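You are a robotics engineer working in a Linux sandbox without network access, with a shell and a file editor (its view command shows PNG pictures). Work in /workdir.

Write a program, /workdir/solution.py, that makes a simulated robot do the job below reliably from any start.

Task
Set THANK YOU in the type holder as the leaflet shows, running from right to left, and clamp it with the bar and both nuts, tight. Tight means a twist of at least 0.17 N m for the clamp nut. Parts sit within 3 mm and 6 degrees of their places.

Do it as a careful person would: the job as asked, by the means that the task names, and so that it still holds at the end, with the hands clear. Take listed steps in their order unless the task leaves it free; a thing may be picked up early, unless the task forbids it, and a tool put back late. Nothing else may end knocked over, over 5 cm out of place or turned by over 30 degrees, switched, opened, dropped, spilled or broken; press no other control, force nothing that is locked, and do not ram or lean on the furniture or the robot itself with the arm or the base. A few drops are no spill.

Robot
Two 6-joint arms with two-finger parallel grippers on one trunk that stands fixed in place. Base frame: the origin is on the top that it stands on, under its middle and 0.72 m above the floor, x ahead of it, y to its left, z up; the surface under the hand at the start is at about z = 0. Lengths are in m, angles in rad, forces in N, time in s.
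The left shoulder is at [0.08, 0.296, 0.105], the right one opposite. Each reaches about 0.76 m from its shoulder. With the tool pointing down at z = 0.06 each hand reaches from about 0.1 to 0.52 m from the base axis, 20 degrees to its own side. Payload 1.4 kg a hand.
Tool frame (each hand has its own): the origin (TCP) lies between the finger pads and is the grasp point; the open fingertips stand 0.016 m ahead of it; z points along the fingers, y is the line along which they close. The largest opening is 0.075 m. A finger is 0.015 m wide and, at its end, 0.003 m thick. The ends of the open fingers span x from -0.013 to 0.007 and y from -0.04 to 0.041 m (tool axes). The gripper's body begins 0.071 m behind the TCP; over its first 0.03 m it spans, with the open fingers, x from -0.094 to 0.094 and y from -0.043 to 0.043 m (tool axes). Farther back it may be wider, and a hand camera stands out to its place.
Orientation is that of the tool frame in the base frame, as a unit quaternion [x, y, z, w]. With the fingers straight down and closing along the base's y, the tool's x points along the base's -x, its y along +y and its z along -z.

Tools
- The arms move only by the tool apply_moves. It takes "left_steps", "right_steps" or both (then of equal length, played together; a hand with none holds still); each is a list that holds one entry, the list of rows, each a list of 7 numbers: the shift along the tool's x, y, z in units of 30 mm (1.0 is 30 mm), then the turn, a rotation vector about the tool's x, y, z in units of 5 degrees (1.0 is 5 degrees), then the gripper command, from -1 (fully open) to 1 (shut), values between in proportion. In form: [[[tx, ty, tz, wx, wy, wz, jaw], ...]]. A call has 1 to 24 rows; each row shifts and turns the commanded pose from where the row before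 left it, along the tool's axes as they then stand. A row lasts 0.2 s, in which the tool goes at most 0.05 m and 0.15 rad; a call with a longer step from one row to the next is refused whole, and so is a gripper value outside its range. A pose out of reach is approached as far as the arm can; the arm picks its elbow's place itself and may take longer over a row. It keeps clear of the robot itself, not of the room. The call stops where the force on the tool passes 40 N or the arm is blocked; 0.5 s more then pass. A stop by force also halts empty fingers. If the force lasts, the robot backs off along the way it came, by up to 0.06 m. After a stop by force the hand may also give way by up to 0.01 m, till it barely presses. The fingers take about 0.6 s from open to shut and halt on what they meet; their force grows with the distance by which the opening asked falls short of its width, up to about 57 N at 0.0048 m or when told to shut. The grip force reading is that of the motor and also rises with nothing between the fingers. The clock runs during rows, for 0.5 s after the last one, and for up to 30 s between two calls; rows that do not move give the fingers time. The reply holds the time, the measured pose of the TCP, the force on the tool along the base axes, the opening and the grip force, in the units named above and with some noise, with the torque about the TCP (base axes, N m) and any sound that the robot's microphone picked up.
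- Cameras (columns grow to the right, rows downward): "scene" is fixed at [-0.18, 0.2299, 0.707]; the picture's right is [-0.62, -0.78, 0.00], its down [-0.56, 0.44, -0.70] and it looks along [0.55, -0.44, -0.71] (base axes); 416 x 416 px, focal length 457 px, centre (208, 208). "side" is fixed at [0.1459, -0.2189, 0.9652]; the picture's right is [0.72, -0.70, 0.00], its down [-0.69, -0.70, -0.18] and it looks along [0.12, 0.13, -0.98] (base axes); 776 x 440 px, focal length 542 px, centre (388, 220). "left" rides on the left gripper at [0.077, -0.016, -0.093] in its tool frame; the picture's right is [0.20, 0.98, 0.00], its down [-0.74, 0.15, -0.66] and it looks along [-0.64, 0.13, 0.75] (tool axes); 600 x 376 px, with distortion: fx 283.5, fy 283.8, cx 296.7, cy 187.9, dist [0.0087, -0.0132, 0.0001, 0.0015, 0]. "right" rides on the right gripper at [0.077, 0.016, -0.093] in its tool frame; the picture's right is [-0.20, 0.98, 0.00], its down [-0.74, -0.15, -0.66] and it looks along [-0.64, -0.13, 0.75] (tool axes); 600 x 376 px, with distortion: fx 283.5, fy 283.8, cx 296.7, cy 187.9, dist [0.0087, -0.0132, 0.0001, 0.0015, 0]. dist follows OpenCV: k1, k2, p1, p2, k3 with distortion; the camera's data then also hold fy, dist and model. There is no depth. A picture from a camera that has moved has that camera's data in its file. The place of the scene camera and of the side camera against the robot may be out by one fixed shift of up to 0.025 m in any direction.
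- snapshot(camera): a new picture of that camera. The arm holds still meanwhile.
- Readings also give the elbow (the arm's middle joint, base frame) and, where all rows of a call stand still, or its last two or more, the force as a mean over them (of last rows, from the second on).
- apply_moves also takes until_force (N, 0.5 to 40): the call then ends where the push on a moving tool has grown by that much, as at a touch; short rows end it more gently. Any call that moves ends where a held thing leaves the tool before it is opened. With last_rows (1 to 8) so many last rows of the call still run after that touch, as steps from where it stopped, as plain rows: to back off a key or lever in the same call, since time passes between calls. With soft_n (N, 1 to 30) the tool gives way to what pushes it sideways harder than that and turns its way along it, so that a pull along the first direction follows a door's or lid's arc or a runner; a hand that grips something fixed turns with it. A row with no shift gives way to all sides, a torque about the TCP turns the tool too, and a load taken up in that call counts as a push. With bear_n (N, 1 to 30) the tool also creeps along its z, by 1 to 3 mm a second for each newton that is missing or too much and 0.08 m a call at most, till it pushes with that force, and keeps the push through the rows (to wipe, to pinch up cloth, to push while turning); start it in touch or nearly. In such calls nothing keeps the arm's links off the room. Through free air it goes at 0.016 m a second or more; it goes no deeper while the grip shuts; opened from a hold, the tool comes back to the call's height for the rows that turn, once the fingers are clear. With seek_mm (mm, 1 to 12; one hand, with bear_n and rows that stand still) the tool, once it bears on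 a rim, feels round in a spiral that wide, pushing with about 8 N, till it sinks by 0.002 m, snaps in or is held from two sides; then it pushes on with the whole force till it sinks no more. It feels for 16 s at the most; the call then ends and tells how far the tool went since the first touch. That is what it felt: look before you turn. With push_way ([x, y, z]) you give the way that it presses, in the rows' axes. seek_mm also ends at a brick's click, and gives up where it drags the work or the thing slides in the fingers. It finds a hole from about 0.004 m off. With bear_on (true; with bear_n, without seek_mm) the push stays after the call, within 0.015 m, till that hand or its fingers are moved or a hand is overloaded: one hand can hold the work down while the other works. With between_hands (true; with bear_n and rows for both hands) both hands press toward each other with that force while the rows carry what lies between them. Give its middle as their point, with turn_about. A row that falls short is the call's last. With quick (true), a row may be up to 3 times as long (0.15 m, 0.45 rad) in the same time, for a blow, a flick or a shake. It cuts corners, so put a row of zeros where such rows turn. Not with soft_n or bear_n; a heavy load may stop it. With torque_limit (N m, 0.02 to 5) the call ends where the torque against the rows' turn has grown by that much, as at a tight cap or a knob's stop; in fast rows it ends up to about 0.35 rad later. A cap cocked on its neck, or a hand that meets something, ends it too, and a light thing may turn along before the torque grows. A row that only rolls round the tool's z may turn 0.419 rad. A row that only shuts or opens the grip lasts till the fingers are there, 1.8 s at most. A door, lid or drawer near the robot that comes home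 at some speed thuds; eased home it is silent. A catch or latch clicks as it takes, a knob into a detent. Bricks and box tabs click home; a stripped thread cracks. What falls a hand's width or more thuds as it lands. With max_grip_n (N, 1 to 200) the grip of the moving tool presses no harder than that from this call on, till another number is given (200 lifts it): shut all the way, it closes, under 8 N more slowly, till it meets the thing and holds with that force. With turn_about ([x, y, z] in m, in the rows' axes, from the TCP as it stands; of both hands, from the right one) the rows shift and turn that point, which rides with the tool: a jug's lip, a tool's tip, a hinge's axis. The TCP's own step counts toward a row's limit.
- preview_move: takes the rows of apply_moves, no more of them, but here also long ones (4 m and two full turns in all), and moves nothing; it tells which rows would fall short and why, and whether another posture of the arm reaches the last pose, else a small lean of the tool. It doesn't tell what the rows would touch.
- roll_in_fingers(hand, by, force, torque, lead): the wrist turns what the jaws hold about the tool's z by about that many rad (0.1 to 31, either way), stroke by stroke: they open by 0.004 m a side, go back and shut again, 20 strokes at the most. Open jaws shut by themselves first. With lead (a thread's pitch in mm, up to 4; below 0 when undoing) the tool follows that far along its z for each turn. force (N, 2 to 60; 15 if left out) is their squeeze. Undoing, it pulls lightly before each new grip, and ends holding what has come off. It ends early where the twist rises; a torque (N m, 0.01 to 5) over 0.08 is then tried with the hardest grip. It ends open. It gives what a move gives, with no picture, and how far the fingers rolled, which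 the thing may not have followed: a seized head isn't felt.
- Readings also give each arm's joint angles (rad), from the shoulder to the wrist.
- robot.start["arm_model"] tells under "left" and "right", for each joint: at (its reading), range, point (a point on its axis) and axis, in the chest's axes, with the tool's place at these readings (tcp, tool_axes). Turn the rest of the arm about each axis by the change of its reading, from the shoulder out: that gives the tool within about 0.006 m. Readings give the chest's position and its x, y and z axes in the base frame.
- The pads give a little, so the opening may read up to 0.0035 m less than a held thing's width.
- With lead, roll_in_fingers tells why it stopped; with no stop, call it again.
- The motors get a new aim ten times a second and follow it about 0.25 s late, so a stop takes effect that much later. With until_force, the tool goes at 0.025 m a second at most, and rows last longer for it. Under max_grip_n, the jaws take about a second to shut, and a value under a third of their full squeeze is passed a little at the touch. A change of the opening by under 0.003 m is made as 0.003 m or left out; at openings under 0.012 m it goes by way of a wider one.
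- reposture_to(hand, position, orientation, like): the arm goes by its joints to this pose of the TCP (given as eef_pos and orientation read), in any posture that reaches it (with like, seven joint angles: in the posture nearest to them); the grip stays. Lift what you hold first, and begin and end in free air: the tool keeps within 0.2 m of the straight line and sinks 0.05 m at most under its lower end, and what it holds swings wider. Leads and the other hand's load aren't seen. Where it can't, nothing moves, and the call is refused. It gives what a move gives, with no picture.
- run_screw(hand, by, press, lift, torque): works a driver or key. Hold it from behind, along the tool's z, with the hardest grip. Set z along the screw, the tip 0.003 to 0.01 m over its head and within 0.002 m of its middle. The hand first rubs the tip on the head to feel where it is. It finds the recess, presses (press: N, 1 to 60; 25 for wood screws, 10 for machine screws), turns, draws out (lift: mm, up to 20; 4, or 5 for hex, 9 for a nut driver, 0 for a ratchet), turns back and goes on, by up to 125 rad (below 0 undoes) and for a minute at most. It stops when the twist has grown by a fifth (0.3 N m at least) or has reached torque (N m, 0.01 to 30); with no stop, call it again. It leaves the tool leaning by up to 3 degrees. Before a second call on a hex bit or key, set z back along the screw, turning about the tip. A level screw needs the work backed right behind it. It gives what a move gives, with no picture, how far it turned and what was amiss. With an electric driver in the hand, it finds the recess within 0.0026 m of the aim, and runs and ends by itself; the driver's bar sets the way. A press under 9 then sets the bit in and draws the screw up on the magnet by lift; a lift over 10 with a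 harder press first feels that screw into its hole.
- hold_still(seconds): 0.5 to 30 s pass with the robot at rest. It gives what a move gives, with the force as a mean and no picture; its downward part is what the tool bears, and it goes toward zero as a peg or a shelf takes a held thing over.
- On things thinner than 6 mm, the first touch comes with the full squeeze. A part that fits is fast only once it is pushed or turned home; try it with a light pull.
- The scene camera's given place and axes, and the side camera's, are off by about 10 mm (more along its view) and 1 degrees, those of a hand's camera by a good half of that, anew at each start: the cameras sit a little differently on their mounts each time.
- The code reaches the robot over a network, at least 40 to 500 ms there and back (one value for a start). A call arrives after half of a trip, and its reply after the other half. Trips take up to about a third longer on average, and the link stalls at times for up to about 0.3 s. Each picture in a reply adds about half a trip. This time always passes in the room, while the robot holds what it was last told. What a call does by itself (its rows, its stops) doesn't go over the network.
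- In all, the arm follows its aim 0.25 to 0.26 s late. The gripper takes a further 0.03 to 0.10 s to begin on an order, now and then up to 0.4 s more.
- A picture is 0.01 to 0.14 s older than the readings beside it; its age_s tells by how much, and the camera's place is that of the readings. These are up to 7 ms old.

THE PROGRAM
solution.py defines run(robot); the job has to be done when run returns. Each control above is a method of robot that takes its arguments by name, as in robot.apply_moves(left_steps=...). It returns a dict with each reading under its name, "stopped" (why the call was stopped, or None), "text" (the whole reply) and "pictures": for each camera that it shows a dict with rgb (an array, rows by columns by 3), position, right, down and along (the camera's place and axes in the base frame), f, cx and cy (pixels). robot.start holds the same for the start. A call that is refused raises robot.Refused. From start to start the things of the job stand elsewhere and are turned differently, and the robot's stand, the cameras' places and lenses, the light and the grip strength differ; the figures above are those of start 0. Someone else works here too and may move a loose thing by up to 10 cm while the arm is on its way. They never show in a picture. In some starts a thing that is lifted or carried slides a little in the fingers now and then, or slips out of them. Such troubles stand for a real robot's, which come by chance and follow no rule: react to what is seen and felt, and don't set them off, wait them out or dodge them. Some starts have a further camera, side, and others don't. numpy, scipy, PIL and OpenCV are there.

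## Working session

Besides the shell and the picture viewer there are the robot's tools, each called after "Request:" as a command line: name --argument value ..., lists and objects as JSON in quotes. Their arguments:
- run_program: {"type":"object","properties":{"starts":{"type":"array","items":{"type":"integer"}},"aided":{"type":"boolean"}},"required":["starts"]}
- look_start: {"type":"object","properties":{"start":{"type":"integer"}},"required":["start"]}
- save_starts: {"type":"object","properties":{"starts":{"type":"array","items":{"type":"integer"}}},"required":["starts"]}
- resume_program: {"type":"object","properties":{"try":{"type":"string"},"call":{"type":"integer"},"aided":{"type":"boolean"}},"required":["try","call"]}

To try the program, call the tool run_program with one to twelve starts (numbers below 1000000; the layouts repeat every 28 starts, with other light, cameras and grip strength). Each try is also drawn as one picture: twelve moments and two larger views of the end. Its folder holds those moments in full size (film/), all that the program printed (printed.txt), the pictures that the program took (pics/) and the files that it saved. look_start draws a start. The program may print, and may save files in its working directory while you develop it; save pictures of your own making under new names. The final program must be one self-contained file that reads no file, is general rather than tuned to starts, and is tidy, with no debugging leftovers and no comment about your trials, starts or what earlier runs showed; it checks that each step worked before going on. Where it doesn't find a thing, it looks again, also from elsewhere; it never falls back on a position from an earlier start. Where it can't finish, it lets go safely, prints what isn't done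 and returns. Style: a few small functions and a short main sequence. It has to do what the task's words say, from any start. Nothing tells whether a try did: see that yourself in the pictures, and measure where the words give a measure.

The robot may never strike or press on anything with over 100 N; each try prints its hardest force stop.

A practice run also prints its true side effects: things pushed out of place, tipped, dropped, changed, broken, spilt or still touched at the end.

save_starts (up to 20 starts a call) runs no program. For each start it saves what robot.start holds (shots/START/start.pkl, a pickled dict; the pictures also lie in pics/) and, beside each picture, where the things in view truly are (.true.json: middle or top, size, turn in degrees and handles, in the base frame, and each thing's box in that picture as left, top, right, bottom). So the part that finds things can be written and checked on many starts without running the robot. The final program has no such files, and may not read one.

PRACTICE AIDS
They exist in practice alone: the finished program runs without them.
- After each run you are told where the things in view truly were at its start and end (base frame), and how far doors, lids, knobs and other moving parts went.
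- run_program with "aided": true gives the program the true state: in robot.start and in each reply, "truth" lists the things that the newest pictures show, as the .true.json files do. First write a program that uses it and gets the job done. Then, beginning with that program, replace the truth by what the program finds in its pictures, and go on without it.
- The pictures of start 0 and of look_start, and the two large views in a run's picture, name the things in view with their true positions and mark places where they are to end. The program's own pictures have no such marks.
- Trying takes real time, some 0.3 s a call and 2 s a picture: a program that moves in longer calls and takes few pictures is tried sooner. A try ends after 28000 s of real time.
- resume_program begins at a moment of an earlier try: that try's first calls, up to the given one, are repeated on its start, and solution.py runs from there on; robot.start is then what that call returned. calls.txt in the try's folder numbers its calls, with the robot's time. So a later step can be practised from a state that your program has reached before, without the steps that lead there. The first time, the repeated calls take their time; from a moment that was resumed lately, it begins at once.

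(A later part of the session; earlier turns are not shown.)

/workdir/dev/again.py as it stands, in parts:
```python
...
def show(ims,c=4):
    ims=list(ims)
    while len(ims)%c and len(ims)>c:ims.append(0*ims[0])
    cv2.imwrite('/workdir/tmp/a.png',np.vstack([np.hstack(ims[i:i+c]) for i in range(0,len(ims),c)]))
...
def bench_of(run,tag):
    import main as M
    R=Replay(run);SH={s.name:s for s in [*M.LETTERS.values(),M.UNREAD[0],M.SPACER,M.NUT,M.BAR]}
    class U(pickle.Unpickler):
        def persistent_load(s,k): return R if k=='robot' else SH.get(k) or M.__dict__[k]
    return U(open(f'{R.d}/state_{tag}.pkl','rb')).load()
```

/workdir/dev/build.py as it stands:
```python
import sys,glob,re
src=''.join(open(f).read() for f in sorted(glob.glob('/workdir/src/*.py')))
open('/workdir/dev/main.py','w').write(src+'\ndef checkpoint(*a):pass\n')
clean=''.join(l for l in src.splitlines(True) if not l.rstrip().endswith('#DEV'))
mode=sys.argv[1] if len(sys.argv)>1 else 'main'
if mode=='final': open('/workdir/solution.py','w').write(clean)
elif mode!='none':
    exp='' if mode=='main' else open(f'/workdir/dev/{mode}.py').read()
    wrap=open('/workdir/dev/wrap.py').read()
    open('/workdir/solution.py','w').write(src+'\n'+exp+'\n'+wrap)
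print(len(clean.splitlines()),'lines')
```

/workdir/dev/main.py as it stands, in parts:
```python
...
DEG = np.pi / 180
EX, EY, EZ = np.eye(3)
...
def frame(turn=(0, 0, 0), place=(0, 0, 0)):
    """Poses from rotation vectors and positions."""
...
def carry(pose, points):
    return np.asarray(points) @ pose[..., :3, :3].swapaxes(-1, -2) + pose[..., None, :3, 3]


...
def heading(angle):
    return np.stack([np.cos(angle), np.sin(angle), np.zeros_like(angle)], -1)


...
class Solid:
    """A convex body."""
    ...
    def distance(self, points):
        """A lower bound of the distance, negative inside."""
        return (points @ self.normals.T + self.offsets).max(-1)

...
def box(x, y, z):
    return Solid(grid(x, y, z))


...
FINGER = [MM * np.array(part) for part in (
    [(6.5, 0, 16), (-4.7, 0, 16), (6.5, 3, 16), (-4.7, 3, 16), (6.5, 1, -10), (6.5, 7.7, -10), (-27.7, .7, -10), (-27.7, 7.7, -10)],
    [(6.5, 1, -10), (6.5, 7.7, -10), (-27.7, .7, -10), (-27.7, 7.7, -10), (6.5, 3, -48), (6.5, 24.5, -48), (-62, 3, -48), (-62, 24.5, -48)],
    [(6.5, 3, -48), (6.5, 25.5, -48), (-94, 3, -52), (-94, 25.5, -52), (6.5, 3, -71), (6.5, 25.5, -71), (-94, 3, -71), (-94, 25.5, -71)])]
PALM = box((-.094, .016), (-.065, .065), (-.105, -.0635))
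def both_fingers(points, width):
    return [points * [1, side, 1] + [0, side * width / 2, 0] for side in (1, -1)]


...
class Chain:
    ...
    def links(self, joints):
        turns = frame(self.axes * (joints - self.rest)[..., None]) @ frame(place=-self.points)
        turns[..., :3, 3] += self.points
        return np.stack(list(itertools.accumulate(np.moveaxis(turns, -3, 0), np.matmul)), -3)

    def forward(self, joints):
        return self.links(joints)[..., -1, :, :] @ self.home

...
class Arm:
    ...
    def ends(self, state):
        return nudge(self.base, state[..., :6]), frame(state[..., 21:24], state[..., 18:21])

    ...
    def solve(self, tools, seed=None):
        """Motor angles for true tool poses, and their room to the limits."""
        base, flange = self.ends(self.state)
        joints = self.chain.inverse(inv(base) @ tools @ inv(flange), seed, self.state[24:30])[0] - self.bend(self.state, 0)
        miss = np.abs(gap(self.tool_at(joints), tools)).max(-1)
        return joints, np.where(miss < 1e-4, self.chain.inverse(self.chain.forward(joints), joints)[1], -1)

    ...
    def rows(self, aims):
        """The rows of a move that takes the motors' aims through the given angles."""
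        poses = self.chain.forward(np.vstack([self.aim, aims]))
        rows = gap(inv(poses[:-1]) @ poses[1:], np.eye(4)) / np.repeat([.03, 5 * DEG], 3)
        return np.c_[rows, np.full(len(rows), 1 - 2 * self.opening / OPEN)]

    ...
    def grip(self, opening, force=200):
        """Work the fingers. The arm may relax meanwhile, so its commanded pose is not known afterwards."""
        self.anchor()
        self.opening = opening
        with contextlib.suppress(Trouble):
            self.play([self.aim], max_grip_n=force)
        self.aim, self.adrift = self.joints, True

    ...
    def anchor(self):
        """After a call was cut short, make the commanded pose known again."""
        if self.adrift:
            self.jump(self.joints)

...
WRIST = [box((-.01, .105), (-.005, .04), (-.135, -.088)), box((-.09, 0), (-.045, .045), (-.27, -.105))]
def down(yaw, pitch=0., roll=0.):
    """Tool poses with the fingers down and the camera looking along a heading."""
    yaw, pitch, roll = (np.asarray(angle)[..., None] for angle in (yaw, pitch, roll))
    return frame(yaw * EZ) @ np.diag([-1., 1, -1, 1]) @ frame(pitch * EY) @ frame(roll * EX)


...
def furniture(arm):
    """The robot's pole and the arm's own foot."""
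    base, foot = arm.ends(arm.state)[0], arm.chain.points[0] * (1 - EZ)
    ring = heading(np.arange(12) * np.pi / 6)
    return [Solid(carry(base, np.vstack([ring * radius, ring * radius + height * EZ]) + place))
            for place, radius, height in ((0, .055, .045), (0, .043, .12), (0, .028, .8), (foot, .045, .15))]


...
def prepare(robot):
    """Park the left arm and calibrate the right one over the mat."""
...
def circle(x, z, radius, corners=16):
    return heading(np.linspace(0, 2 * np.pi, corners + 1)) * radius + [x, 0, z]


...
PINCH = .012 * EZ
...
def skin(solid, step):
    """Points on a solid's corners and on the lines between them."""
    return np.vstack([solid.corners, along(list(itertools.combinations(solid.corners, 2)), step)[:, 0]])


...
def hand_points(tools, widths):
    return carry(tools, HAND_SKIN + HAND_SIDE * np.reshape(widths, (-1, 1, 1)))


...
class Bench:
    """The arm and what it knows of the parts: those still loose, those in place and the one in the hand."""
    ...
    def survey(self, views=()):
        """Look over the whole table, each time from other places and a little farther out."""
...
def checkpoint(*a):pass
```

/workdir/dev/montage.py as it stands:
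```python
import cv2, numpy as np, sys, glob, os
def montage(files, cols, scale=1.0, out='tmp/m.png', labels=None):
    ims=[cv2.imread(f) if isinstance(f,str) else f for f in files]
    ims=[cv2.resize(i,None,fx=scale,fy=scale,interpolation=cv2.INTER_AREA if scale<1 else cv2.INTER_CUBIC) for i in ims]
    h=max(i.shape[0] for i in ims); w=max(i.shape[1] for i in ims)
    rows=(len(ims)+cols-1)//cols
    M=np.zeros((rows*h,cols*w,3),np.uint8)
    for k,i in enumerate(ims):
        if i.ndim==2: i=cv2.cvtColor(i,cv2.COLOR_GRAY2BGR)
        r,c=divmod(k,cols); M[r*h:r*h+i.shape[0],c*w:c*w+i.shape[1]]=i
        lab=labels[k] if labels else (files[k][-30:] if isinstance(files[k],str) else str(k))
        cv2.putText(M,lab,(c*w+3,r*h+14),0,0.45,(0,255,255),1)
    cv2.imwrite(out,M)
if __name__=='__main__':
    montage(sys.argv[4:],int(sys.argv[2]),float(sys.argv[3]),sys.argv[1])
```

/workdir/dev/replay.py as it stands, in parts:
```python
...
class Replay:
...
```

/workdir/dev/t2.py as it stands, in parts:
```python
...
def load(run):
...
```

```bash
cd /workdir/dev; cat > exp6.py <<'E'
def run(robot):
    arm, views = prepare(robot);bench = Bench(arm);bench.survey(views);checkpoint(bench,0)
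    rng=np.random.default_rng(int(abs(arm.state[6])*1e7));N=6000
    base=arm.ends(arm.state)[0];foot=arm.chain.points[0]*(1-EZ)
    ang=rng.uniform(-.3,1.9,N);r=np.where(ang>1.2,rng.uniform(.07,.33,N),rng.uniform(.07,.2,N))
    P=carry(base,foot+heading(ang)*r[:,None]);P[:,2]=rng.uniform(.012,.08,N)
    lean=rng.uniform(0,55,N)[:,None]*DEG*heading(rng.uniform(0,6.3,N))
    tools=frame(lean,P)@down(rng.uniform(0,6.3,N))
    joints,room=arm.solve(tools)
    pts=hand_points(tools,np.full(N,.028))
    d=np.min([s.distance(pts).min(1) for s in furniture(arm)],0)
    ok=np.flatnonzero((room>.02)&(pts[...,2].min(1)>0)&(d>-.03)&(d<.05))[:700]
    arm.grip(.028);arm.anchor();res=[]
    for i in ok:
        q=joints[i];safe=np.r_[min(q[0],1.1),.2,1.7,1.2,1.57,q[5]]
        try:text=robot.preview_move(right_steps=[arm.rows([safe,(safe+q)/2,q]).tolist()])['text']
        except robot.Refused as e:text='REF '+str(e)
        res.append((q,tools[i],text))
    _pk.dump(res,open('prev.pkl','wb'))
    print('DONE',len(res))
E
python3 build.py exp6; python3 - <<'E'
import json,glob
for s in (15,27,16,18,25,4,19,9):
    f=glob.glob(f'/workdir/shots/{s}/pics/*scene*.true.json')+glob.glob(f'/workdir/shots/{s}/*scene*.true.json')
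    print(s,f[:1])
E
python3 truth.py | grep -A17 -E '^(start )?15\b' | head -30
```

```text
1822 lines
15 ['/workdir/shots/15/pics/000_scene.true.json']
27 ['/workdir/shots/27/pics/000_scene.true.json']
16 ['/workdir/shots/16/pics/000_scene.true.json']
18 ['/workdir/shots/18/pics/000_scene.true.json']
25 ['/workdir/shots/25/pics/000_scene.true.json']
4 ['/workdir/shots/4/pics/000_scene.true.json']
19 ['/workdir/shots/19/pics/000_scene.true.json']
9 ['/workdir/shots/9/pics/000_scene.true.json']
15 [0.276, -0.219] -45.0 B [-0. 45.] -45.0 16 _(-105,-124,114,off) _(-272,201,-112,off) _(247,157,99) bar(-7,110,-11) nut(-182,136,0) nut(167,126,-78) a(165,-67,-8) h(-170,17,0) k(-220,18,0) n(196,59,-123) o(-170,-42,0) t(286,31,-95,T90,off) u(-154,91,-120) y(235,-56,85)
16 [0.311, -0.113] -45.0 B [ 0. 45.] -45.0 16 _(-107,-200,-67,off) _(-226,197,-140,off) _(260,79,167) bar(0,120,0) nut(-182,136,0) nut(134,131,159) a(170,-42,0) h(-170,17,0) k(-220,18,0) n(194,63,54) o(-170,-42,0) t(282,28,69,T32,off) u(-170,78,0) y(244,-66,18)
17 [0.295, -0.095] -45.0 B [ 0. 45.] -45.0 16 _(-220,-43,0) _(-220,77,0) _(250,97,-67) bar(-21,194,-2,off) nut(-182,137,0) nut(182,138,0) a(159,-26,97) h(-170,17,0) k(-220,18,0) n(203,59,20) o(-149,-59,-110) t(301,93,142,off) u(-114,87,92) y(220,-42,0)
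18 [0.311, -0.113] -45.0 B [ 0. 45.] -45.0 16 _(-109,-190,167,off) _(-220,77,0) _(239,143,-36) bar(0,120,0) nut(-208,184,-1,off) nut(113,187,117,off) a(221,-21,0) h(-170,17,0) k(-220,18,0) n(203,66,0) o(-144,-26,6) t(244,29,36) u(-144,103,-45) y(262,-47,-135)
19 [0.311, -0.113] -45.0 B [ 0. 45.] -45.0 16 _(-161,-160,169,off) _(-220,77,0) _(251,165,105) bar(45,158,17,T13,off) nut(-160,132,19) nut(149,142,-110) a(170,-42,0) h(-150,1,-63) k(-220,18,0) n(99,75,-49) o(-143,-69,-67) t(227,59,-81) u(-151,90,-45) y(221,-42,0)
20 [0.311, -0.113] -45.0 B [ 0. 45.] -45.0 16 _(-151,-91,-7,T27,off) _(-220,77,0) _(225,136,-180) bar(29,166,-15,T19,off) nut(-182,136,0) nut(154,141,64) a(170,-42,0) h(-170,17,0) k(-220,18,0) n(111,70,113) o(-170,-42,0) t(251,30,-49) u(-170,78,0) y(221,-42,0)
21 [0.311, -0.113] -45.0 B [ 0. 45.] -45.0 16 _(-117,-97,-116,T90,off) _(-220,77,0) _(280,178,103,off) bar(0,120,0) nut(-184,187,135,off) nut(198,177,78,T29,off) a(170,-42,0) h(-170,17,0) k(-220,18,0) n(170,77,0) o(-170,-42,0) t(247,59,-61) u(-170,78,0) y(221,-42,0)
22 [0.311, -0.113] -45.0 B [ 0. 45.] -45.0 16 _(-218,-88,-17,T35,off) _(-220,77,0) _(259,21,-108) bar(-16,147,-12,T3) nut(-182,136,0) nut(213,185,179,off) a(170,-42,0) h(-144,-2,172) k(-220,18,0) n(182,33,-86) o(-170,-42,0) t(220,18,0) u(-170,78,0) y(241,-63,-144)
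23 [0.311, -0.113] -45.0 B [ 0. 45.] -45.0 16 _(-141,-91,-154,T37,off) _(-220,77,0) _(250,23,-1) bar(0,120,0) nut(-198,190,177,off) nut(169,189,-58,off) a(155,-18,-103) h(-170,17,0) k(-220,18,0) n(185,54,-142) o(-170,-42,0) t(220,18,0) u(-120,81,91) y(224,-56,-115)
24 [0.311, -0.113] -45.0 B [ 0. 45.] -45.0 16 _(-124,-120,-172,off) _(-220,77,0) _(263,134,-166) bar(0,120,0) nut(-182,188,-77,off) nut(107,143,98) a(153,-38,25) h(-170,17,0) k(-220,18,0) n(200,59,51) o(-170,-42,0) t(220,18,0) u(-134,66,-105) y(267,-37,169)
25 [0.311, -0.101] -46.0 B [-0. 45.] -46.0 16 _(-130,-218,114,off) _(-221,75,0) _(286,142,23,off) bar(0,120,0) nut(-183,135,0) nut(177,129,52) a(170,-42,0) h(-166,5,82) k(-220,15,0) n(181,58,-138) o(-142,-65,-108) t(284,-36,66,off) u(-110,81,96) y(220,-41,0)
26 [0.311, -0.113] -45.0 B [ 0. 45.] -45.0 16 _(-180,-135,39,off) _(-238,194,68,off) _(231,152,52) bar(16,177,0,T29,off) nut(-160,130,-118) nut(117,116,0) a(185,-23,90) h(-151,2,-92) k(-220,18,0) n(133,71,-117) o(-170,-42,0) t(281,-8,79,T31,off) u(-152,88,-75) y(240,-54,-177)
27 [0.276, -0.219] -45.0 B [-0. 45.] -45.0 16 _(-179,-95,-102,T90,off) _(-220,77,0) _(263,116,155) bar(46,163,-4) nut(-166,173,9,T41,off) nut(117,185,-140,off) a(170,-42,0) h(-170,17,0) k(-220,18,0) n(148,49,-95) o(-170,-42,0) t(234,33,132) u(-145,88,33) y(220,-43,0)
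28 [0.311, -0.113] -45.0 B [ 0. 45.] -45.0 16 _(-162,-95,174,off) _(-239,181,14,T29,off) _(221,45,-146) bar(60,135,-172,T5) nut(-182,136,0) nut(138,132,93) a(170,-42,0) h(-170,17,0) k(-220,18,0) n(129,65,170) o(-170,-42,0) t(265,22,-143) u(-131,76,157) y(265,-59,129)
29 [0.311, -0.113] -45.0 B [ 0. 45.] -45.0 16 _(-190,-141,-86,off) _(-244,183,29,T21,off) _(268,86,3) bar(0,120,0) nut(-182,136,0) nut(138,107,44) a(153,-42,163) h(-170,17,0) k(-220,18,0) n(182,79,45) o(-170,-42,0) t(246,27,-66) u(-136,62,98) y(221,-42,0)
39 [0.311, -0.113] -45.0 B [ 0. 45.] -45.0 16 _(-110,-74,-64) _(-220,77,0) _(223,110,-117) bar(18,161,-10,T22,off) nut(-182,136,0) nut(126,187,-14,off) a(170,-42,0) h(-170,17,0) k(-220,18,0) n(196,69,-90) o(-170,-42,0) t(220,18,0) u(-146,71,51) y(221,-42,0)
```

Request:
run_program --starts '[71,60]'

```text
start 71: the program ran to its end; ended at 179 s after 768 calls; force stops 0; side effects: none; picture: runs/035_start71/film.png
truly, at the start (base frame, m): type holder middle [0.276, -0.219, 0.025], turned -45.0 degrees; blank spacer middle [0.114, -0.233, 0.01], turned 69.0 degrees; letter t type middle [0.5, -0.399, 0.007], turned -140.0 degrees; letter h type middle [0.168, -0.087, 0.02], turned -45.0 degrees; letter a type middle [0.345, -0.383, 0.02], turned -53.0 degrees; letter n type middle [0.456, -0.316, 0.02], turned -168.0 degrees; letter k type middle [0.133, -0.051, 0.02], turned -45.0 degrees; blank spacer middle [0.226, 0.115, 0.01], turned -157.0 degrees; letter y type middle [0.403, -0.425, 0.02], turned 40.0 degrees; letter o type middle [0.126, -0.129, 0.02], turned -45.0 degrees; letter u type middle [0.231, -0.046, 0.02], turned -165.0 degrees; blank spacer middle [0.562, -0.283, 0.018], turned 54.0 degrees;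 clamp bar middle [0.349, -0.136, 0.024], turned -56.0 degrees; clamp nut middle [0.244, 0.006, 0.012], turned -45.0 degrees; clamp nut middle [0.483, -0.248, 0.012], turned -123.0 degrees; foil type project board middle [0.308, -0.187, 0.009], turned -45.0 degrees
truly, at the end (base frame, m): type holder middle [0.276, -0.219, 0.025], turned -45.0 degrees; blank spacer middle [0.114, -0.233, 0.01], turned 69.0 degrees; letter t type middle [0.5, -0.399, 0.007], turned -140.0 degrees; letter h type middle [0.168, -0.087, 0.02], turned -45.0 degrees; letter a type middle [0.345, -0.383, 0.02], turned -53.0 degrees; letter n type middle [0.501, -0.284, 0.02], turned -150.0 degrees; letter k type middle [0.133, -0.051, 0.02], turned -45.0 degrees; blank spacer middle [0.226, 0.115, 0.01], turned -157.0 degrees; letter y type middle [0.403, -0.425, 0.02], turned 40.0 degrees; letter o type middle [0.126, -0.129, 0.02], turned -45.0 degrees; letter u type middle [0.231, -0.046, 0.02], turned -165.0 degrees; blank spacer middle [0.562, -0.283, 0.018], turned 54.0 degrees; clamp bar middle [0.349, -0.136, 0.024], turned -56.0 degrees; clamp nut middle [0.244, 0.006, 0.012], turned -45.0 degrees; clamp nut middle [0.483, -0.248, 0.012], turned -123.0 degrees; kerchief middle [0.783, -0.311, 0.021], its own corners [[0.745, -0.311, 0.001], [0.806, -0.441, 0.004], [0.833, -0.388, 0.009], [0.786, -0.164, 0.001]], 28% lying open
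real 288 cpu 60 | [768] DONE 700

start 60: the program ran to its end; ended at 301 s after 770 calls; force stops 0; side effects: none; picture: runs/035_start60/film.png
truly, at the start (base frame, m): type holder middle [0.311, -0.113, 0.025], turned -45.0 degrees; blank spacer middle [0.062, -0.147, 0.01], turned 112.0 degrees; letter t type middle [0.503, -0.274, 0.02], turned -37.0 degrees; letter h type middle [0.203, 0.019, 0.02], turned -45.0 degrees; letter a type middle [0.401, -0.263, 0.02], turned -45.0 degrees; letter n type middle [0.465, -0.151, 0.02], turned -132.0 degrees; letter k type middle [0.168, 0.055, 0.02], turned -45.0 degrees; blank spacer middle [0.21, 0.097, 0.018], turned -45.0 degrees; letter y type middle [0.437, -0.299, 0.02], turned -45.0 degrees; letter o type middle [0.145, -0.041, 0.02], turned -47.0 degrees; letter u type middle [0.246, 0.062, 0.02], turned -45.0 degrees; blank spacer middle [0.592, -0.241, 0.005], turned 90.0 degrees; clamp bar middle [0.46, 0.019, 0.007], turned 133.0 degrees; clamp nut middle [0.279, 0.112, 0.012], turned -45.0 degrees; clamp nut middle [0.531, -0.194, 0.012], turned -29.0 degrees; foil type project board middle [0.343, -0.081, 0.009], turned -45.0 degrees
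truly, at the end (base frame, m): type holder middle [0.311, -0.113, 0.025], turned -45.0 degrees; blank spacer middle [0.062, -0.147, 0.01], turned 112.0 degrees; letter t type middle [0.503, -0.274, 0.02], turned -37.0 degrees; letter h type middle [0.203, 0.019, 0.02], turned -45.0 degrees; letter a type middle [0.401, -0.263, 0.02], turned -45.0 degrees; letter n type middle [0.465, -0.151, 0.02], turned -132.0 degrees; letter k type middle [0.168, 0.055, 0.02], turned -45.0 degrees; blank spacer middle [0.21, 0.097, 0.018], turned -45.0 degrees; letter y type middle [0.437, -0.299, 0.02], turned -45.0 degrees; letter o type middle [0.145, -0.041, 0.02], turned -47.0 degrees; letter u type middle [0.246, 0.062, 0.02], turned -45.0 degrees; blank spacer middle [0.592, -0.241, 0.005], turned 90.0 degrees; clamp bar middle [0.46, 0.019, 0.007], turned 133.0 degrees; clamp nut middle [0.279, 0.112, 0.012], turned -45.0 degrees; clamp nut middle [0.531, -0.194, 0.012], turned -29.0 degrees; foil type project board middle [0.343, -0.081, 0.009], turned -45.0 degrees
real 363 cpu 57 | [770] DONE 700
```

```bash
cd /workdir/dev; cat ../runs/035_start71/out.txt | cut -c1-150 | tail -22; cat > z5.py <<'E'
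from again import *
import main as M,collections
np.set_printoptions(suppress=True,linewidth=200,precision=2)
for run in ('035_start71','035_start60'):
    arm=bench_of(run,0).arm;res=pickle.load(open(f'../runs/{run}/prev.pkl','rb'))
    print(arm.state[:12]*np.repeat([1000,57.3,57.3,57.3],3),arm.chain.points*1000,M.carry(arm.ends(arm.state)[0],arm.chain.points)[0]*1000)
    print(collections.Counter(re.sub(r'short by.*','',t) for q,T,t in res).most_common(12))
    print(Replay(run).start['left_elbow'])
E
OMP_NUM_THREADS=1 python3 z5.py
```

```text
[16] [0.8 0.8 0.8 0.8 0.8 0.8 0.8]
[66] bars [(array([ -6.94, 109.87,  24.19]), 653), (array([-67.83, 105.71,  23.08]), -69), (array([ 4.58, 46.7 ,  6.82]), 82)]
[66] examine True None H [-170.08   17.42   19.38] 0 153 0.77 4
[66] examine True None K [-219.94   17.45   19.21] 1 142 0.73 4
[66] examine True None A [164.8  -66.6   19.01] 0 174 0.76 4
[66] examine True None O [-170.11  -42.67   19.01] 0 159 0.74 4
[66] examine True None U [-154.07   90.15   19.  ] 0 160 0.76 4
[66] examine True None Y [235.49 -56.38  18.94] 1 150 0.76 4
[66] examine True None unread letter [284.06  31.27   6.44] 90 73 0.74 4
[66] examine True None nut [167.08 125.87  12.01] 0 93 0.83 4
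[66] examine True None nut [-181.89  136.85   12.19] 0 83 0.89 4
[66] examine True None N [196.24  59.31  19.07] 0 75 0.54 4
[66] examine True None spacer [247.43 157.23  18.2 ] 0 115 0.82 4
[66] examine True None spacer [-271.39  201.08   10.05] 0 72 0.68 4
[66] examine True None spacer [-104.37 -124.09   10.11] 1 58 0.54 4
[66] CHECKPOINT 0 call 66 t 99.0
[768] DONE 700
[-15.66   6.15  -4.49   0.58  -0.47   0.95   0.37   0.26  -0.17   0.51   1.34   0.5 ] [[  60.1 -299.8   64.2]
 [  80.1 -299.5  105.1]
 [ 194.1 -298.1  343.2]
 [ 445.6 -295.1  362.9]
 [ 484.1 -294.6  288.4]
 [ 444.1 -294.6  253.6]] [ -95.   -207.91   60.05]
[('right hand would fall short: row 1, 2, 3 (row 1: joint 6 at its end (1 is at the shoulder); ', 319), ('every row is in reach', 210), ("right hand would fall short: row 3 (row 3: the arm would meet the robot's body; ", 162), ("right hand would fall short: row 2, 3 (row 2: the arm would meet the robot's body; ", 5), ('right hand would fall short: row 1, 3 (row 1: joint 4 at its end (1 is at the shoulder); ', 2), ('right hand would fall short: row 1, 2 (row 1: joint 6 at its end (1 is at the shoulder); ', 1), ('right hand would fall short: row 1 (row 1: joint 4 at its end (1 is at the shoulder); ', 1)]
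[0.1919, 0.299, 0.3439]
[16.15  0.53 -5.17  0.62 -0.44  1.06  0.57  0.69 -0.06  3.59  1.45 -0.62] [[  60.1 -300.    64. ]
 [  80.1 -299.8  104.9]
 [ 195.7 -298.7  342.3]
 [ 447.3 -296.3  359.9]
 [ 485.2 -296.   285.1]
 [ 445.  -295.8  250.7]] [ -35.88 -298.56   58.9 ]
[('every row is in reach', 311), ("right hand would fall short: row 3 (row 3: the arm would meet the robot's body; ", 184), ('right hand would fall short: row 1, 2, 3 (row 1: joint 6 at its end (1 is at the shoulder); ', 174), ('right hand would fall short: row 1 (row 1: joint 4 at its end (1 is at the shoulder); ', 17), ("right hand would fall short: row 2, 3 (row 2: the arm would meet the robot's body; ", 8), ('right hand would fall short: row 1, 3 (row 1: joint 4 at its end (1 is at the shoulder); ', 6)]
[0.097, 0.2931, 0.3678]
```

```bash
cd /workdir; python3 -c "
import cv2,numpy as np
a=cv2.imread('shots/15/pics/000_scene.png');b=cv2.imread('shots/4/pics/000_scene.png');c=cv2.imread('start0/pics/000_side.png')
import glob
print(glob.glob('shots/15/pics/*png'),glob.glob('shots/27/pics/*png'))
s=[f for f in glob.glob('shots/*/pics/000_side.png')];print(s)
cv2.imwrite('tmp/a.png',np.hstack([cv2.resize(x,None,fx=1.8,fy=1.8) for x in (a,b)]))"
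```

```text
['shots/15/pics/000_scene.png', 'shots/15/pics/000_left.png', 'shots/15/pics/000_right.png', 'shots/15/pics/000_side.png'] ['shots/27/pics/000_scene.png', 'shots/27/pics/000_left.png', 'shots/27/pics/000_right.png', 'shots/27/pics/000_side.png']
['shots/3/pics/000_side.png', 'shots/39/pics/000_side.png', 'shots/23/pics/000_side.png', 'shots/8/pics/000_side.png', 'shots/5/pics/000_side.png', 'shots/17/pics/000_side.png', 'shots/26/pics/000_side.png', 'shots/27/pics/000_side.png', 'shots/21/pics/000_side.png', 'shots/9/pics/000_side.png', 'shots/2/pics/000_side.png', 'shots/25/pics/000_side.png', 'shots/13/pics/000_side.png', 'shots/6/pics/000_side.png', 'shots/14/pics/000_side.png', 'shots/19/pics/000_side.png', 'shots/29/pics/000_side.png', 'shots/24/pics/000_side.png', 'shots/7/pics/000_side.png', 'shots/0/pics/000_side.png', 'shots/22/pics/000_side.png', 'shots/20/pics/000_side.png', 'shots/10/pics/000_side.png', 'shots/18/pics/000_side.png', 'shots/15/pics/000_side.png', 'shots/12/pics/000_side.png', 'shots/16/pics/000_side.png', 'shots/4/pics/000_side.png', 'shots/1/pics/000_side.png', 'shots/28/pics/000_side.png']
```

View /workdir/runs/035_start71/film.png

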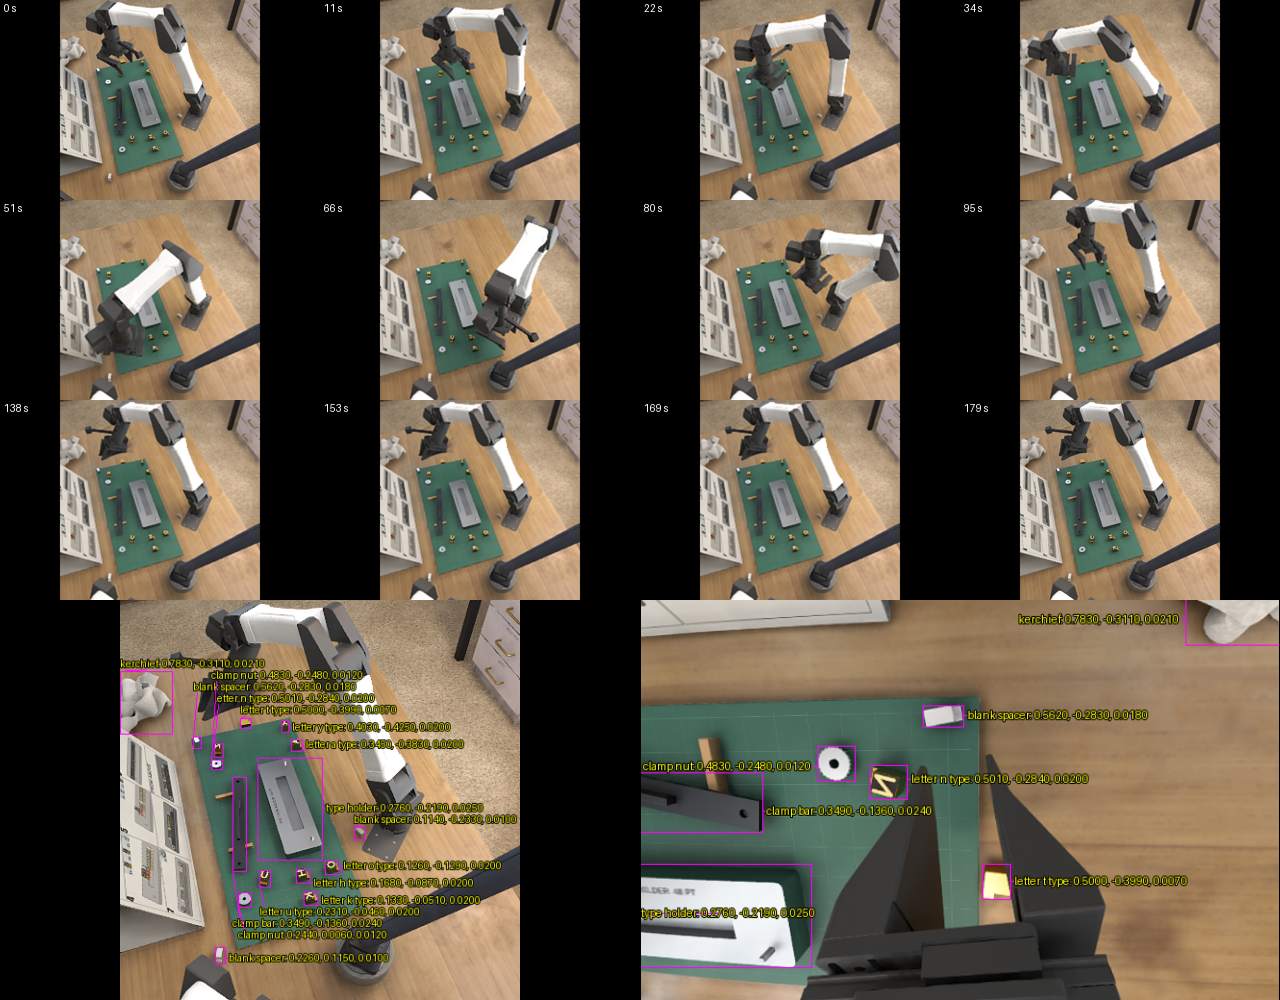

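```bash
cd /workdir/dev; cat > z6.py <<'E'
from again import *
import main as M,collections
from main import *
np.set_printoptions(suppress=True,linewidth=200,precision=2)
D=[]
for run in ('035_start71','035_start60'):
    arm=bench_of(run,0).arm;res=pickle.load(open(f'../runs/{run}/prev.pkl','rb'))
    res=[(q,T,'every' in t) for q,T,t in res if 'every' in t or 'short: row 3 (row 3: the arm would' in t]
    q=np.array([r[0] for r in res]);ok=np.array([r[2] for r in res])
    for mode,qq in (('nom',q),('true',q+arm.state[6:12])):
        T=arm.chain.forward(qq);P=hand_points(T,np.full(len(q),.028))
        foot=arm.chain.points[0]
        def cyl(P,c,r,h):
            a=np.linalg.norm(P[...,:2]-c[:2],axis=-1)-r;b=P[...,2]-h
            return np.where((a>0)&(b>0),np.hypot(a,b),np.maximum(a,b))
        db=cyl(P,foot,.045,.15);dp=np.min([cyl(P,np.zeros(3),r,h) for r,h in ((.055,.045),(.043,.12),(.028,.8))],0)
        for nm,d,o in (('base',db,dp),('pole',dp,db)):
            sel=o.min(1)>.06;x=d.min(1)[sel]*1000
            print(run,mode,nm,' '.join(f'{a}:{ok[sel][(x>=a)&(x<a+5)].sum()}/{((x>=a)&(x<a+5)).sum()}' for a in range(-30,55,5)))
        D.append((run,mode,qq,T,ok,arm.chain))
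pickle.dump([(a,b,c,d,e,f.links(c),f.points) for a,b,c,d,e,f in D],open('../tmp/keep.pkl','wb'))
E
OMP_NUM_THREADS=1 python3 z6.py
```

```text
035_start71 nom base -30:0/17 -25:0/14 -20:0/21 -15:3/24 -10:3/17 -5:9/22 0:8/21 5:15/25 10:13/18 15:20/23 20:13/15 25:10/10 30:15/15 35:8/8 40:11/11 45:10/10 50:2/2
035_start71 nom pole -30:1/6 -25:2/7 -20:3/4 -15:1/3 -10:3/3 -5:3/4 0:1/1 5:5/5 10:3/3 15:4/4 20:3/3 25:3/3 30:2/2 35:3/3 40:1/1 45:1/1 50:1/1
035_start71 true base -30:0/18 -25:0/13 -20:0/20 -15:3/23 -10:3/19 -5:10/23 0:6/18 5:17/29 10:18/22 15:14/18 20:13/14 25:13/13 30:12/12 35:9/9 40:11/11 45:9/9 50:1/1
035_start71 true pole -30:1/5 -25:1/7 -20:4/4 -15:1/3 -10:4/5 -5:2/3 0:0/0 5:6/6 10:4/4 15:3/3 20:2/2 25:5/5 30:3/3 35:3/3 40:0/0 45:2/2 50:0/0
035_start60 nom base -30:0/11 -25:0/11 -20:2/26 -15:4/24 -10:2/9 -5:19/31 0:15/22 5:14/26 10:12/16 15:14/16 20:20/20 25:18/19 30:23/23 35:18/18 40:13/14 45:17/17 50:17/17
035_start60 nom pole -30:1/13 -25:2/10 -20:4/5 -15:3/5 -10:4/10 -5:6/8 0:4/6 5:5/5 10:7/7 15:3/3 20:6/6 25:4/4 30:6/6 35:4/4 40:2/2 45:2/2 50:0/0
035_start60 true base -30:0/27 -25:1/22 -20:3/17 -15:13/26 -10:14/29 -5:9/20 0:12/17 5:17/26 10:17/20 15:18/20 20:25/26 25:24/25 30:18/19 35:15/15 40:12/12 45:17/17 50:2/2
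035_start60 true pole -30:3/13 -25:1/11 -20:4/5 -15:7/9 -10:4/8 -5:4/7 0:5/7 5:6/6 10:5/5 15:3/4 20:4/4 25:6/6 30:3/3 35:2/2 40:2/2 45:1/1 50:1/1
```

```bash
cd /workdir/dev; cat > z7.py <<'E'
from again import *
from main import *
np.set_printoptions(suppress=True,linewidth=200,precision=2)
D=[d for d in pickle.load(open('../tmp/keep.pkl','rb')) if d[1]==sys.argv[1]]
q,T,ok=(np.concatenate([d[k] for d in D]) for k in (2,3,4))
foot=np.array([.06,-.3,0])
G={f'f{i}':np.vstack(both_fingers(skin(Solid(p),.004),.028)) for i,p in enumerate(FINGER)}
G['palm']=skin(PALM,.006);G['cam']=skin(WRIST[0],.006);G['wrist']=skin(WRIST[1],.008)
ims=[]
for n,pts in G.items():
    P=carry(T,pts);r=np.linalg.norm(P[...,:2]-foot[:2],axis=-1);z=P[...,2]
    im=np.full((600,300,3),255,np.uint8)
    for k in range(0,300,50):cv2.line(im,(0,599-2*k),(300,599-2*k),(200,200,200));cv2.line(im,(2*k,0),(2*k,600),(200,200,200))
    d=np.where(z>.13,np.hypot(r,z-.13),r);j=d.argmin(1)
    far=np.linalg.norm(T[:,:2,3],axis=1)>.16
    for i in np.flatnonzero(far):cv2.circle(im,(int(r[i,j[i]]*2000),599-int(z[i,j[i]]*2000)),2,(0,160,0) if ok[i] else (0,0,255),-1)
    cv2.putText(im,n,(5,20),0,.6,(0,0,0),2);ims.append(im)
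show(ims,6)
E
OMP_NUM_THREADS=1 python3 z7.py nom
```

```text
(no output)
```

View /workdir/tmp/a.png

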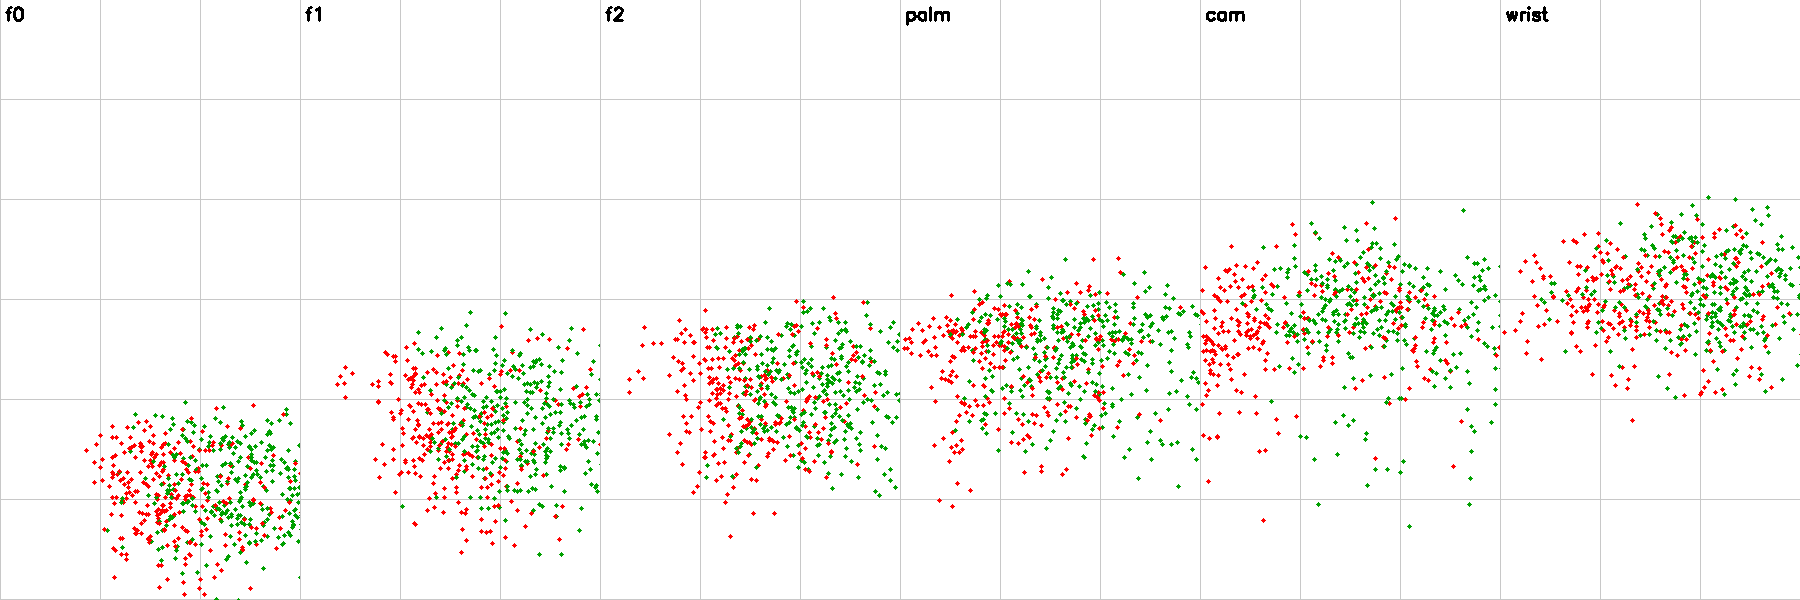

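```bash
cd /workdir/dev; cat > z8.py <<'E'
from again import *
from main import *
np.set_printoptions(suppress=True,linewidth=200,precision=2)
for mode in ('true','nom'):
    D=[d for d in pickle.load(open('../tmp/keep.pkl','rb')) if d[1]==mode]
    q,T,ok=(np.concatenate([d[k] for d in D]) for k in (2,3,4))
    far=np.linalg.norm(T[:,:2,3],axis=1)>.16;q,T,ok=q[far],T[far],ok[far]
    foot=np.array([.06,-.3,0])
    G={f'f{i}':np.vstack(both_fingers(skin(Solid(p),.004),.028)) for i,p in enumerate(FINGER)}
    G['palm']=skin(PALM,.006);G['cam']=skin(WRIST[0],.006);G['wrist']=skin(WRIST[1],.008)
    F=[]
    for n,pts in G.items():
        P=carry(T,pts);r=np.linalg.norm(P[...,:2]-foot[:2],axis=-1);z=P[...,2]
        F.append(np.where(z>.13,np.hypot(r,z-.13),r).min(1)*1000)
    P=carry(T,np.vstack(list(G.values())[:3]));F.append(box((.024,.096),(-.4,-.2),(-1,0)).distance(P).min(1)*1000)
    F=np.array(F).T;th=np.zeros(7)
    for it in range(4):
        for k in (2,4,6,3,5,1,0):
            errs=[]
            for t in range(100):th[k]=t;errs.append((((F>th).all(1))!=ok).sum())
            th[k]=np.argmin(errs)
    pred=(F>th).all(1);print(mode,th,(pred&~ok).sum(),(~pred&ok).sum(),len(ok))
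for i in np.flatnonzero(pred!=ok):print(ok[i],F[i].round(),q[i],(T[i,:3,3]*1000).round())
r=np.linalg.norm((carry(T,PINCH[None])[:,0]-foot)[:,:2],axis=1)
print('closest ok');
for i in np.flatnonzero(ok&(r<.095)):print(F[i].round(),q[i],(T[i,:3,3]*1000).round(),T[i,:3,2],round(r[i]*1000))
E
OMP_NUM_THREADS=1 python3 z8.py
```

```text
true [56. 68. 65.  0. 36. 16. 17.] 39 37 693
nom [75.  0. 65.  0. 38. 24. 16.] 33 28 685
False [103.  78.  74.  43. 103.  62.  32.] [-1.31 -0.38  2.69  1.09  1.03  0.88] [ 189. -334.   45.]
False [ 99.  97.  97.  86.  60. 110.  23.] [ 1.67 -0.17  2.43  1.22  2.05  0.74] [ 102. -200.   46.]
False [101.  83.  81.  52. 102.  78.  21.] [ 1.47 -0.52  2.56  1.05  1.48  0.82] [  25. -181.   39.]
True [105.  83.  73.  55.  34.  71.  58.] [ 0.4  -1.    2.58  1.08  1.33  0.2 ] [ 145. -211.   79.]
False [ 96.  77.  75.  49. 110.  77.  45.] [ 0.8  -0.57  2.5   1.21  1.46  1.01] [  93. -186.   62.]
True [136. 118. 110.  91.  32. 105.  81.] [-0.6  -0.69  2.56  0.93  1.17  0.12] [ 212. -320.   67.]
False [103.  79.  74.  45. 103.  73.  50.] [ 1.13 -0.67  2.52  1.16  1.38  0.85] [  48. -174.   69.]
False [162. 157. 154. 141.  52. 157.  45.] [ 0.64 -0.22  2.39  0.95  1.18 -0.26] [ 157. -161.   41.]
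True [ 61.  68.  79.  73.  76. 107.  24.] [0.6  0.03 2.44 1.25 1.89 0.75] [ 131. -279.   30.]
True [65. 64. 65. 57. 79. 97. 52.] [-0.6  -0.11  2.43  1.36  1.24  0.21] [ 144. -282.   70.]
False [ 97.  82.  81.  56. 117.  79.  24.] [ 0.71 -0.5   2.55  1.15  1.52  1.19] [ 110. -193.   41.]
True [ 60.  73.  87.  83. 139. 131.  46.] [-0.45  0.28  2.3   1.5   1.47  0.85] [ 142. -285.   66.]
False [84. 79. 78. 68. 44. 87. 37.] [ 1.12 -0.56  2.51  1.15  1.55  0.35] [  87. -204.   53.]
True [ 91.  93.  92.  75.  96. 106.  13.] [ 1.   -0.19  2.46  1.11  1.75  0.77] [ 120. -207.   24.]
False [169. 141. 128.  93.  48. 104.  86.] [ 0.21 -0.65  2.58  0.78  0.95 -0.67] [ 214. -191.   65.]
True [123. 118. 115. 106.  28. 126.  86.] [ 0.07 -0.51  2.39  1.13  1.43  0.06] [ 189. -265.   76.]
False [ 79.  83.  93.  89.  42. 119.  42.] [ 1.02 -0.19  2.39  1.29  1.89  0.17] [ 142. -254.   64.]
True [54. 51. 53. 49. 47. 88.  9.] [-0.01  0.03  2.55  1.15  1.24  0.15] [ 105. -240.   27.]
False [ 93. 100. 110. 106.  78. 140.  47.] [ 1.27 -0.09  2.28  1.3   1.5   0.26] [  70. -190.   64.]
True [92. 65. 58. 30. 90. 53. 48.] [-0.09 -0.66  2.59  1.24  1.18  0.76] [ 139. -216.   69.]
False [ 78.  69.  68.  47. 111.  81.  39.] [ 0.39 -0.34  2.51  1.32  1.33  1.14] [  98. -200.   59.]
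True [ 81.  66.  65.  41. 101.  85.  64.] [ 0.59 -0.35  2.44  1.36  1.24  0.57] [  76. -197.   82.]
True [101.  67.  54.  41. 135.  84.  50.] [-0.2   0.05  2.53  1.32  1.07  1.38] [ 151. -198.   54.]
False [ 85.  82.  81.  63. 101. 104.  43.] [ 0.45 -0.19  2.4   1.27  1.38  0.56] [ 118. -211.   60.]
False [108.  72.  69.  41. 102.  61.  38.] [ 0.4  -0.49  2.71  1.13  0.98  1.12] [  74. -158.   54.]
True [68. 59. 59. 49. 61. 84. 54.] [ 0.31 -0.5   2.43  1.4   2.01  0.92] [ 140. -315.   77.]
True [61. 65. 70. 62. 64. 95. 38.] [-0.09 -0.29  2.43  1.31  1.78  0.62] [ 134. -316.   57.]
True [119. 117. 116. 106.  36. 128.  54.] [ 1.41 -0.44  2.37  1.15  1.52  0.14] [  67. -171.   71.]
True [110.  76.  64.  25.  83.  50.  59.] [-1.37 -0.56  2.65  1.2   0.88  0.48] [ 190. -331.   78.]
False [198. 170. 153. 121.  39.  96. 104.] [ 0.18 -0.9   2.74  0.49  1.15  0.06] [ 241. -194.   73.]
True [119.  85.  62.  52. 156.  90.  48.] [-0.65  0.09  2.46  1.37  1.05  1.68] [ 207. -261.   54.]
True [110. 108. 107.  97.  34. 119.  52.] [ 1.02 -0.48  2.4   1.16  1.53  0.18] [ 111. -190.   69.]
False [115. 114. 113.  98. 123. 140.  47.] [ 1.74 -0.03  2.22  1.42  2.09  1.17] [  87. -171.   71.]
False [132. 111. 103.  73.  44.  86.  68.] [ 0.3  -0.65  2.65  0.81  1.59 -0.59] [ 213. -283.   29.]
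True [125. 125. 125. 116.  37. 138.  86.] [ 0.19 -0.34  2.35  1.16  1.68  0.1 ] [ 191. -289.   66.]
False [ 82.  74.  74.  59.  87. 104.  33.] [0.07 0.19 2.44 1.27 1.08 0.18] [ 115. -211.   52.]
False [ 91.  94. 105. 102.  45. 132.  33.] [ 0.22  0.06  2.36  1.33  1.04 -0.56] [ 125. -219.   57.]
False [176. 155. 152. 125. 186. 145.  59.] [ 1.56 -0.21  2.38  1.11  2.34  1.85] [ 148. -120.   51.]
False [87. 74. 74. 61. 44. 93. 57.] [-1.25 -0.21  2.49  1.29  0.96 -0.14] [ 165. -330.   73.]
False [ 78.  74.  74.  65.  43. 108.  21.] [ 2.09  0.18  2.44  1.26  2.05 -0.06] [  99. -208.   48.]
True [ 73.  73.  72.  57.  99. 102.  58.] [-0.19 -0.3   2.37  1.35  1.55  0.68] [ 153. -285.   72.]
False [100.  80.  77.  52. 114.  79.  45.] [ 1.33 -0.69  2.5   1.27  1.82  1.64] [  88. -181.   63.]
True [ 74.  92. 113. 111. 144. 159.  29.] [0.5  0.4  2.18 1.46 1.56 0.66] [ 129. -230.   50.]
False [82. 78. 77. 66. 54. 85. 19.] [ 0.92 -0.46  2.54  1.11  1.6   0.45] [ 107. -214.   36.]
False [125. 130. 137. 130.  47. 153.  58.] [ 0.29 -0.03  2.36  1.07  1.26 -0.27] [ 172. -225.   25.]
False [ 95.  74.  70.  41. 101.  61.  27.] [ 0.43 -0.73  2.62  1.14  1.51  1.19] [ 136. -209.   45.]
False [ 90.  84.  83.  62. 126.  98.  35.] [ 0.81 -0.27  2.43  1.29  1.48  1.1 ] [  87. -193.   55.]
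False [145. 123. 122.  95. 107. 125.  33.] [ 1.61  0.15  2.42  1.11  2.28 -0.54] [ 181. -182.   53.]
True [145. 123. 117. 101.  35. 118.  76.] [-0.84 -0.33  2.55  0.96  0.78 -0.01] [ 225. -308.   64.]
True [120. 117. 117. 110.  38. 133.  31.] [ 0.6  -0.19  2.41  1.12  1.11 -0.07] [ 114. -175.   54.]
True [ 61.  73.  88.  80. 120. 127.  26.] [0.84 0.17 2.3  1.44 1.89 1.09] [ 125. -251.   49.]
False [127. 117. 116.  95. 113. 136.  24.] [ 1.82  0.32  2.34  1.21  2.11 -0.52] [ 135. -172.   39.]
False [136. 110.  97.  70.  45.  65.  43.] [ 0.95 -1.    2.74  0.79  1.58  0.4 ] [ 137. -166.   44.]
True [67. 59. 59. 44. 74. 84. 44.] [ 0.92 -0.29  2.44  1.44  2.1   1.19] [ 138. -278.   68.]
False [ 99. 102. 105.  99.  50. 130.  62.] [ 0.16 -0.3   2.32  1.29  1.36 -0.33] [ 161. -263.   76.]
True [115. 111. 110. 101.  38. 122.  51.] [ 1.06 -0.46  2.39  1.15  1.65  0.26] [ 122. -191.   68.]
True [183. 156. 145. 119.  36. 131.  45.] [ 1.61 -0.26  2.65  0.58  2.47 -0.22] [ 191. -144.   48.]
False [ 88.  85.  84.  66. 127. 107.  20.] [1.4  0.   2.43 1.3  2.12 1.65] [ 125. -215.   22.]
True [ 87.  61.  60.  35. 111.  73.  64.] [ 0.87 -0.74  2.48  1.36  1.51  1.66] [  87. -184.   80.]
False [ 96.  96.  96.  89.  43. 119.  54.] [-0.09 -0.26  2.36  1.34  1.13 -0.61] [ 154. -260.   74.]
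True [84. 62. 58. 31. 92. 63. 54.] [-1.   -0.57  2.53  1.28  1.25  0.72] [ 166. -318.   70.]
closest ok
[ 61.  68.  79.  73.  76. 107.  24.] [0.6  0.03 2.44 1.25 1.89 0.75] [ 131. -279.   30.] [-0.25 -0.55 -0.8 ] 70
[65. 64. 65. 57. 79. 97. 52.] [-0.6  -0.11  2.43  1.36  1.24  0.21] [ 144. -282.   70.] [-0.21  0.54 -0.82] 85
[ 60.  73.  87.  83. 139. 131.  46.] [-0.45  0.28  2.3   1.5   1.47  0.85] [ 142. -285.   66.] [-0.68  0.43 -0.59] 77
[ 76.  91. 115. 119.  81. 158.  40.] [0.24 0.31 2.26 1.34 1.84 0.25] [ 154. -312.   42.] [-0.59 -0.42 -0.69] 88
[54. 51. 53. 49. 47. 88.  9.] [-0.01  0.03  2.55  1.15  1.24  0.15] [ 105. -240.   27.] [-0.52  0.33 -0.78] 75
[ 77.  71.  71.  56. 119. 101.  58.] [ 0.6  -0.45  2.37  1.46  1.68  1.47] [ 122. -225.   79.] [-0.13 -0.22 -0.97] 95
[68. 59. 59. 49. 61. 84. 54.] [ 0.31 -0.5   2.43  1.4   2.01  0.92] [ 140. -315.   77.] [-0.04 -0.46 -0.89] 82
[61. 65. 70. 62. 64. 95. 38.] [-0.09 -0.29  2.43  1.31  1.78  0.62] [ 134. -316.   57.] [-0.31 -0.18 -0.93] 72
[ 78.  88. 103. 102.  81. 138.  49.] [-0.21 -0.01  2.29  1.34  1.5   0.23] [ 157. -297.   62.] [-0.43  0.17 -0.89] 92
[ 73.  73.  72.  57.  99. 102.  58.] [-0.19 -0.3   2.37  1.35  1.55  0.68] [ 153. -285.   72.] [-0.26  0.07 -0.96] 91
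[ 74.  92. 113. 111. 144. 159.  29.] [0.5  0.4  2.18 1.46 1.56 0.66] [ 129. -230.   50.] [-0.69 -0.37 -0.62] 89
[ 61.  73.  88.  80. 120. 127.  26.] [0.84 0.17 2.3  1.44 1.89 1.09] [ 125. -251.   49.] [-0.2  -0.7  -0.69] 75
[67. 59. 59. 44. 74. 84. 44.] [ 0.92 -0.29  2.44  1.44  2.1   1.19] [ 138. -278.   68.] [ 0.18 -0.6  -0.78] 81
[ 77.  82.  89.  83.  57. 114.  42.] [ 0.43 -0.27  2.39  1.27  1.65  0.35] [ 142. -260.   60.] [-0.19 -0.17 -0.97] 89
```

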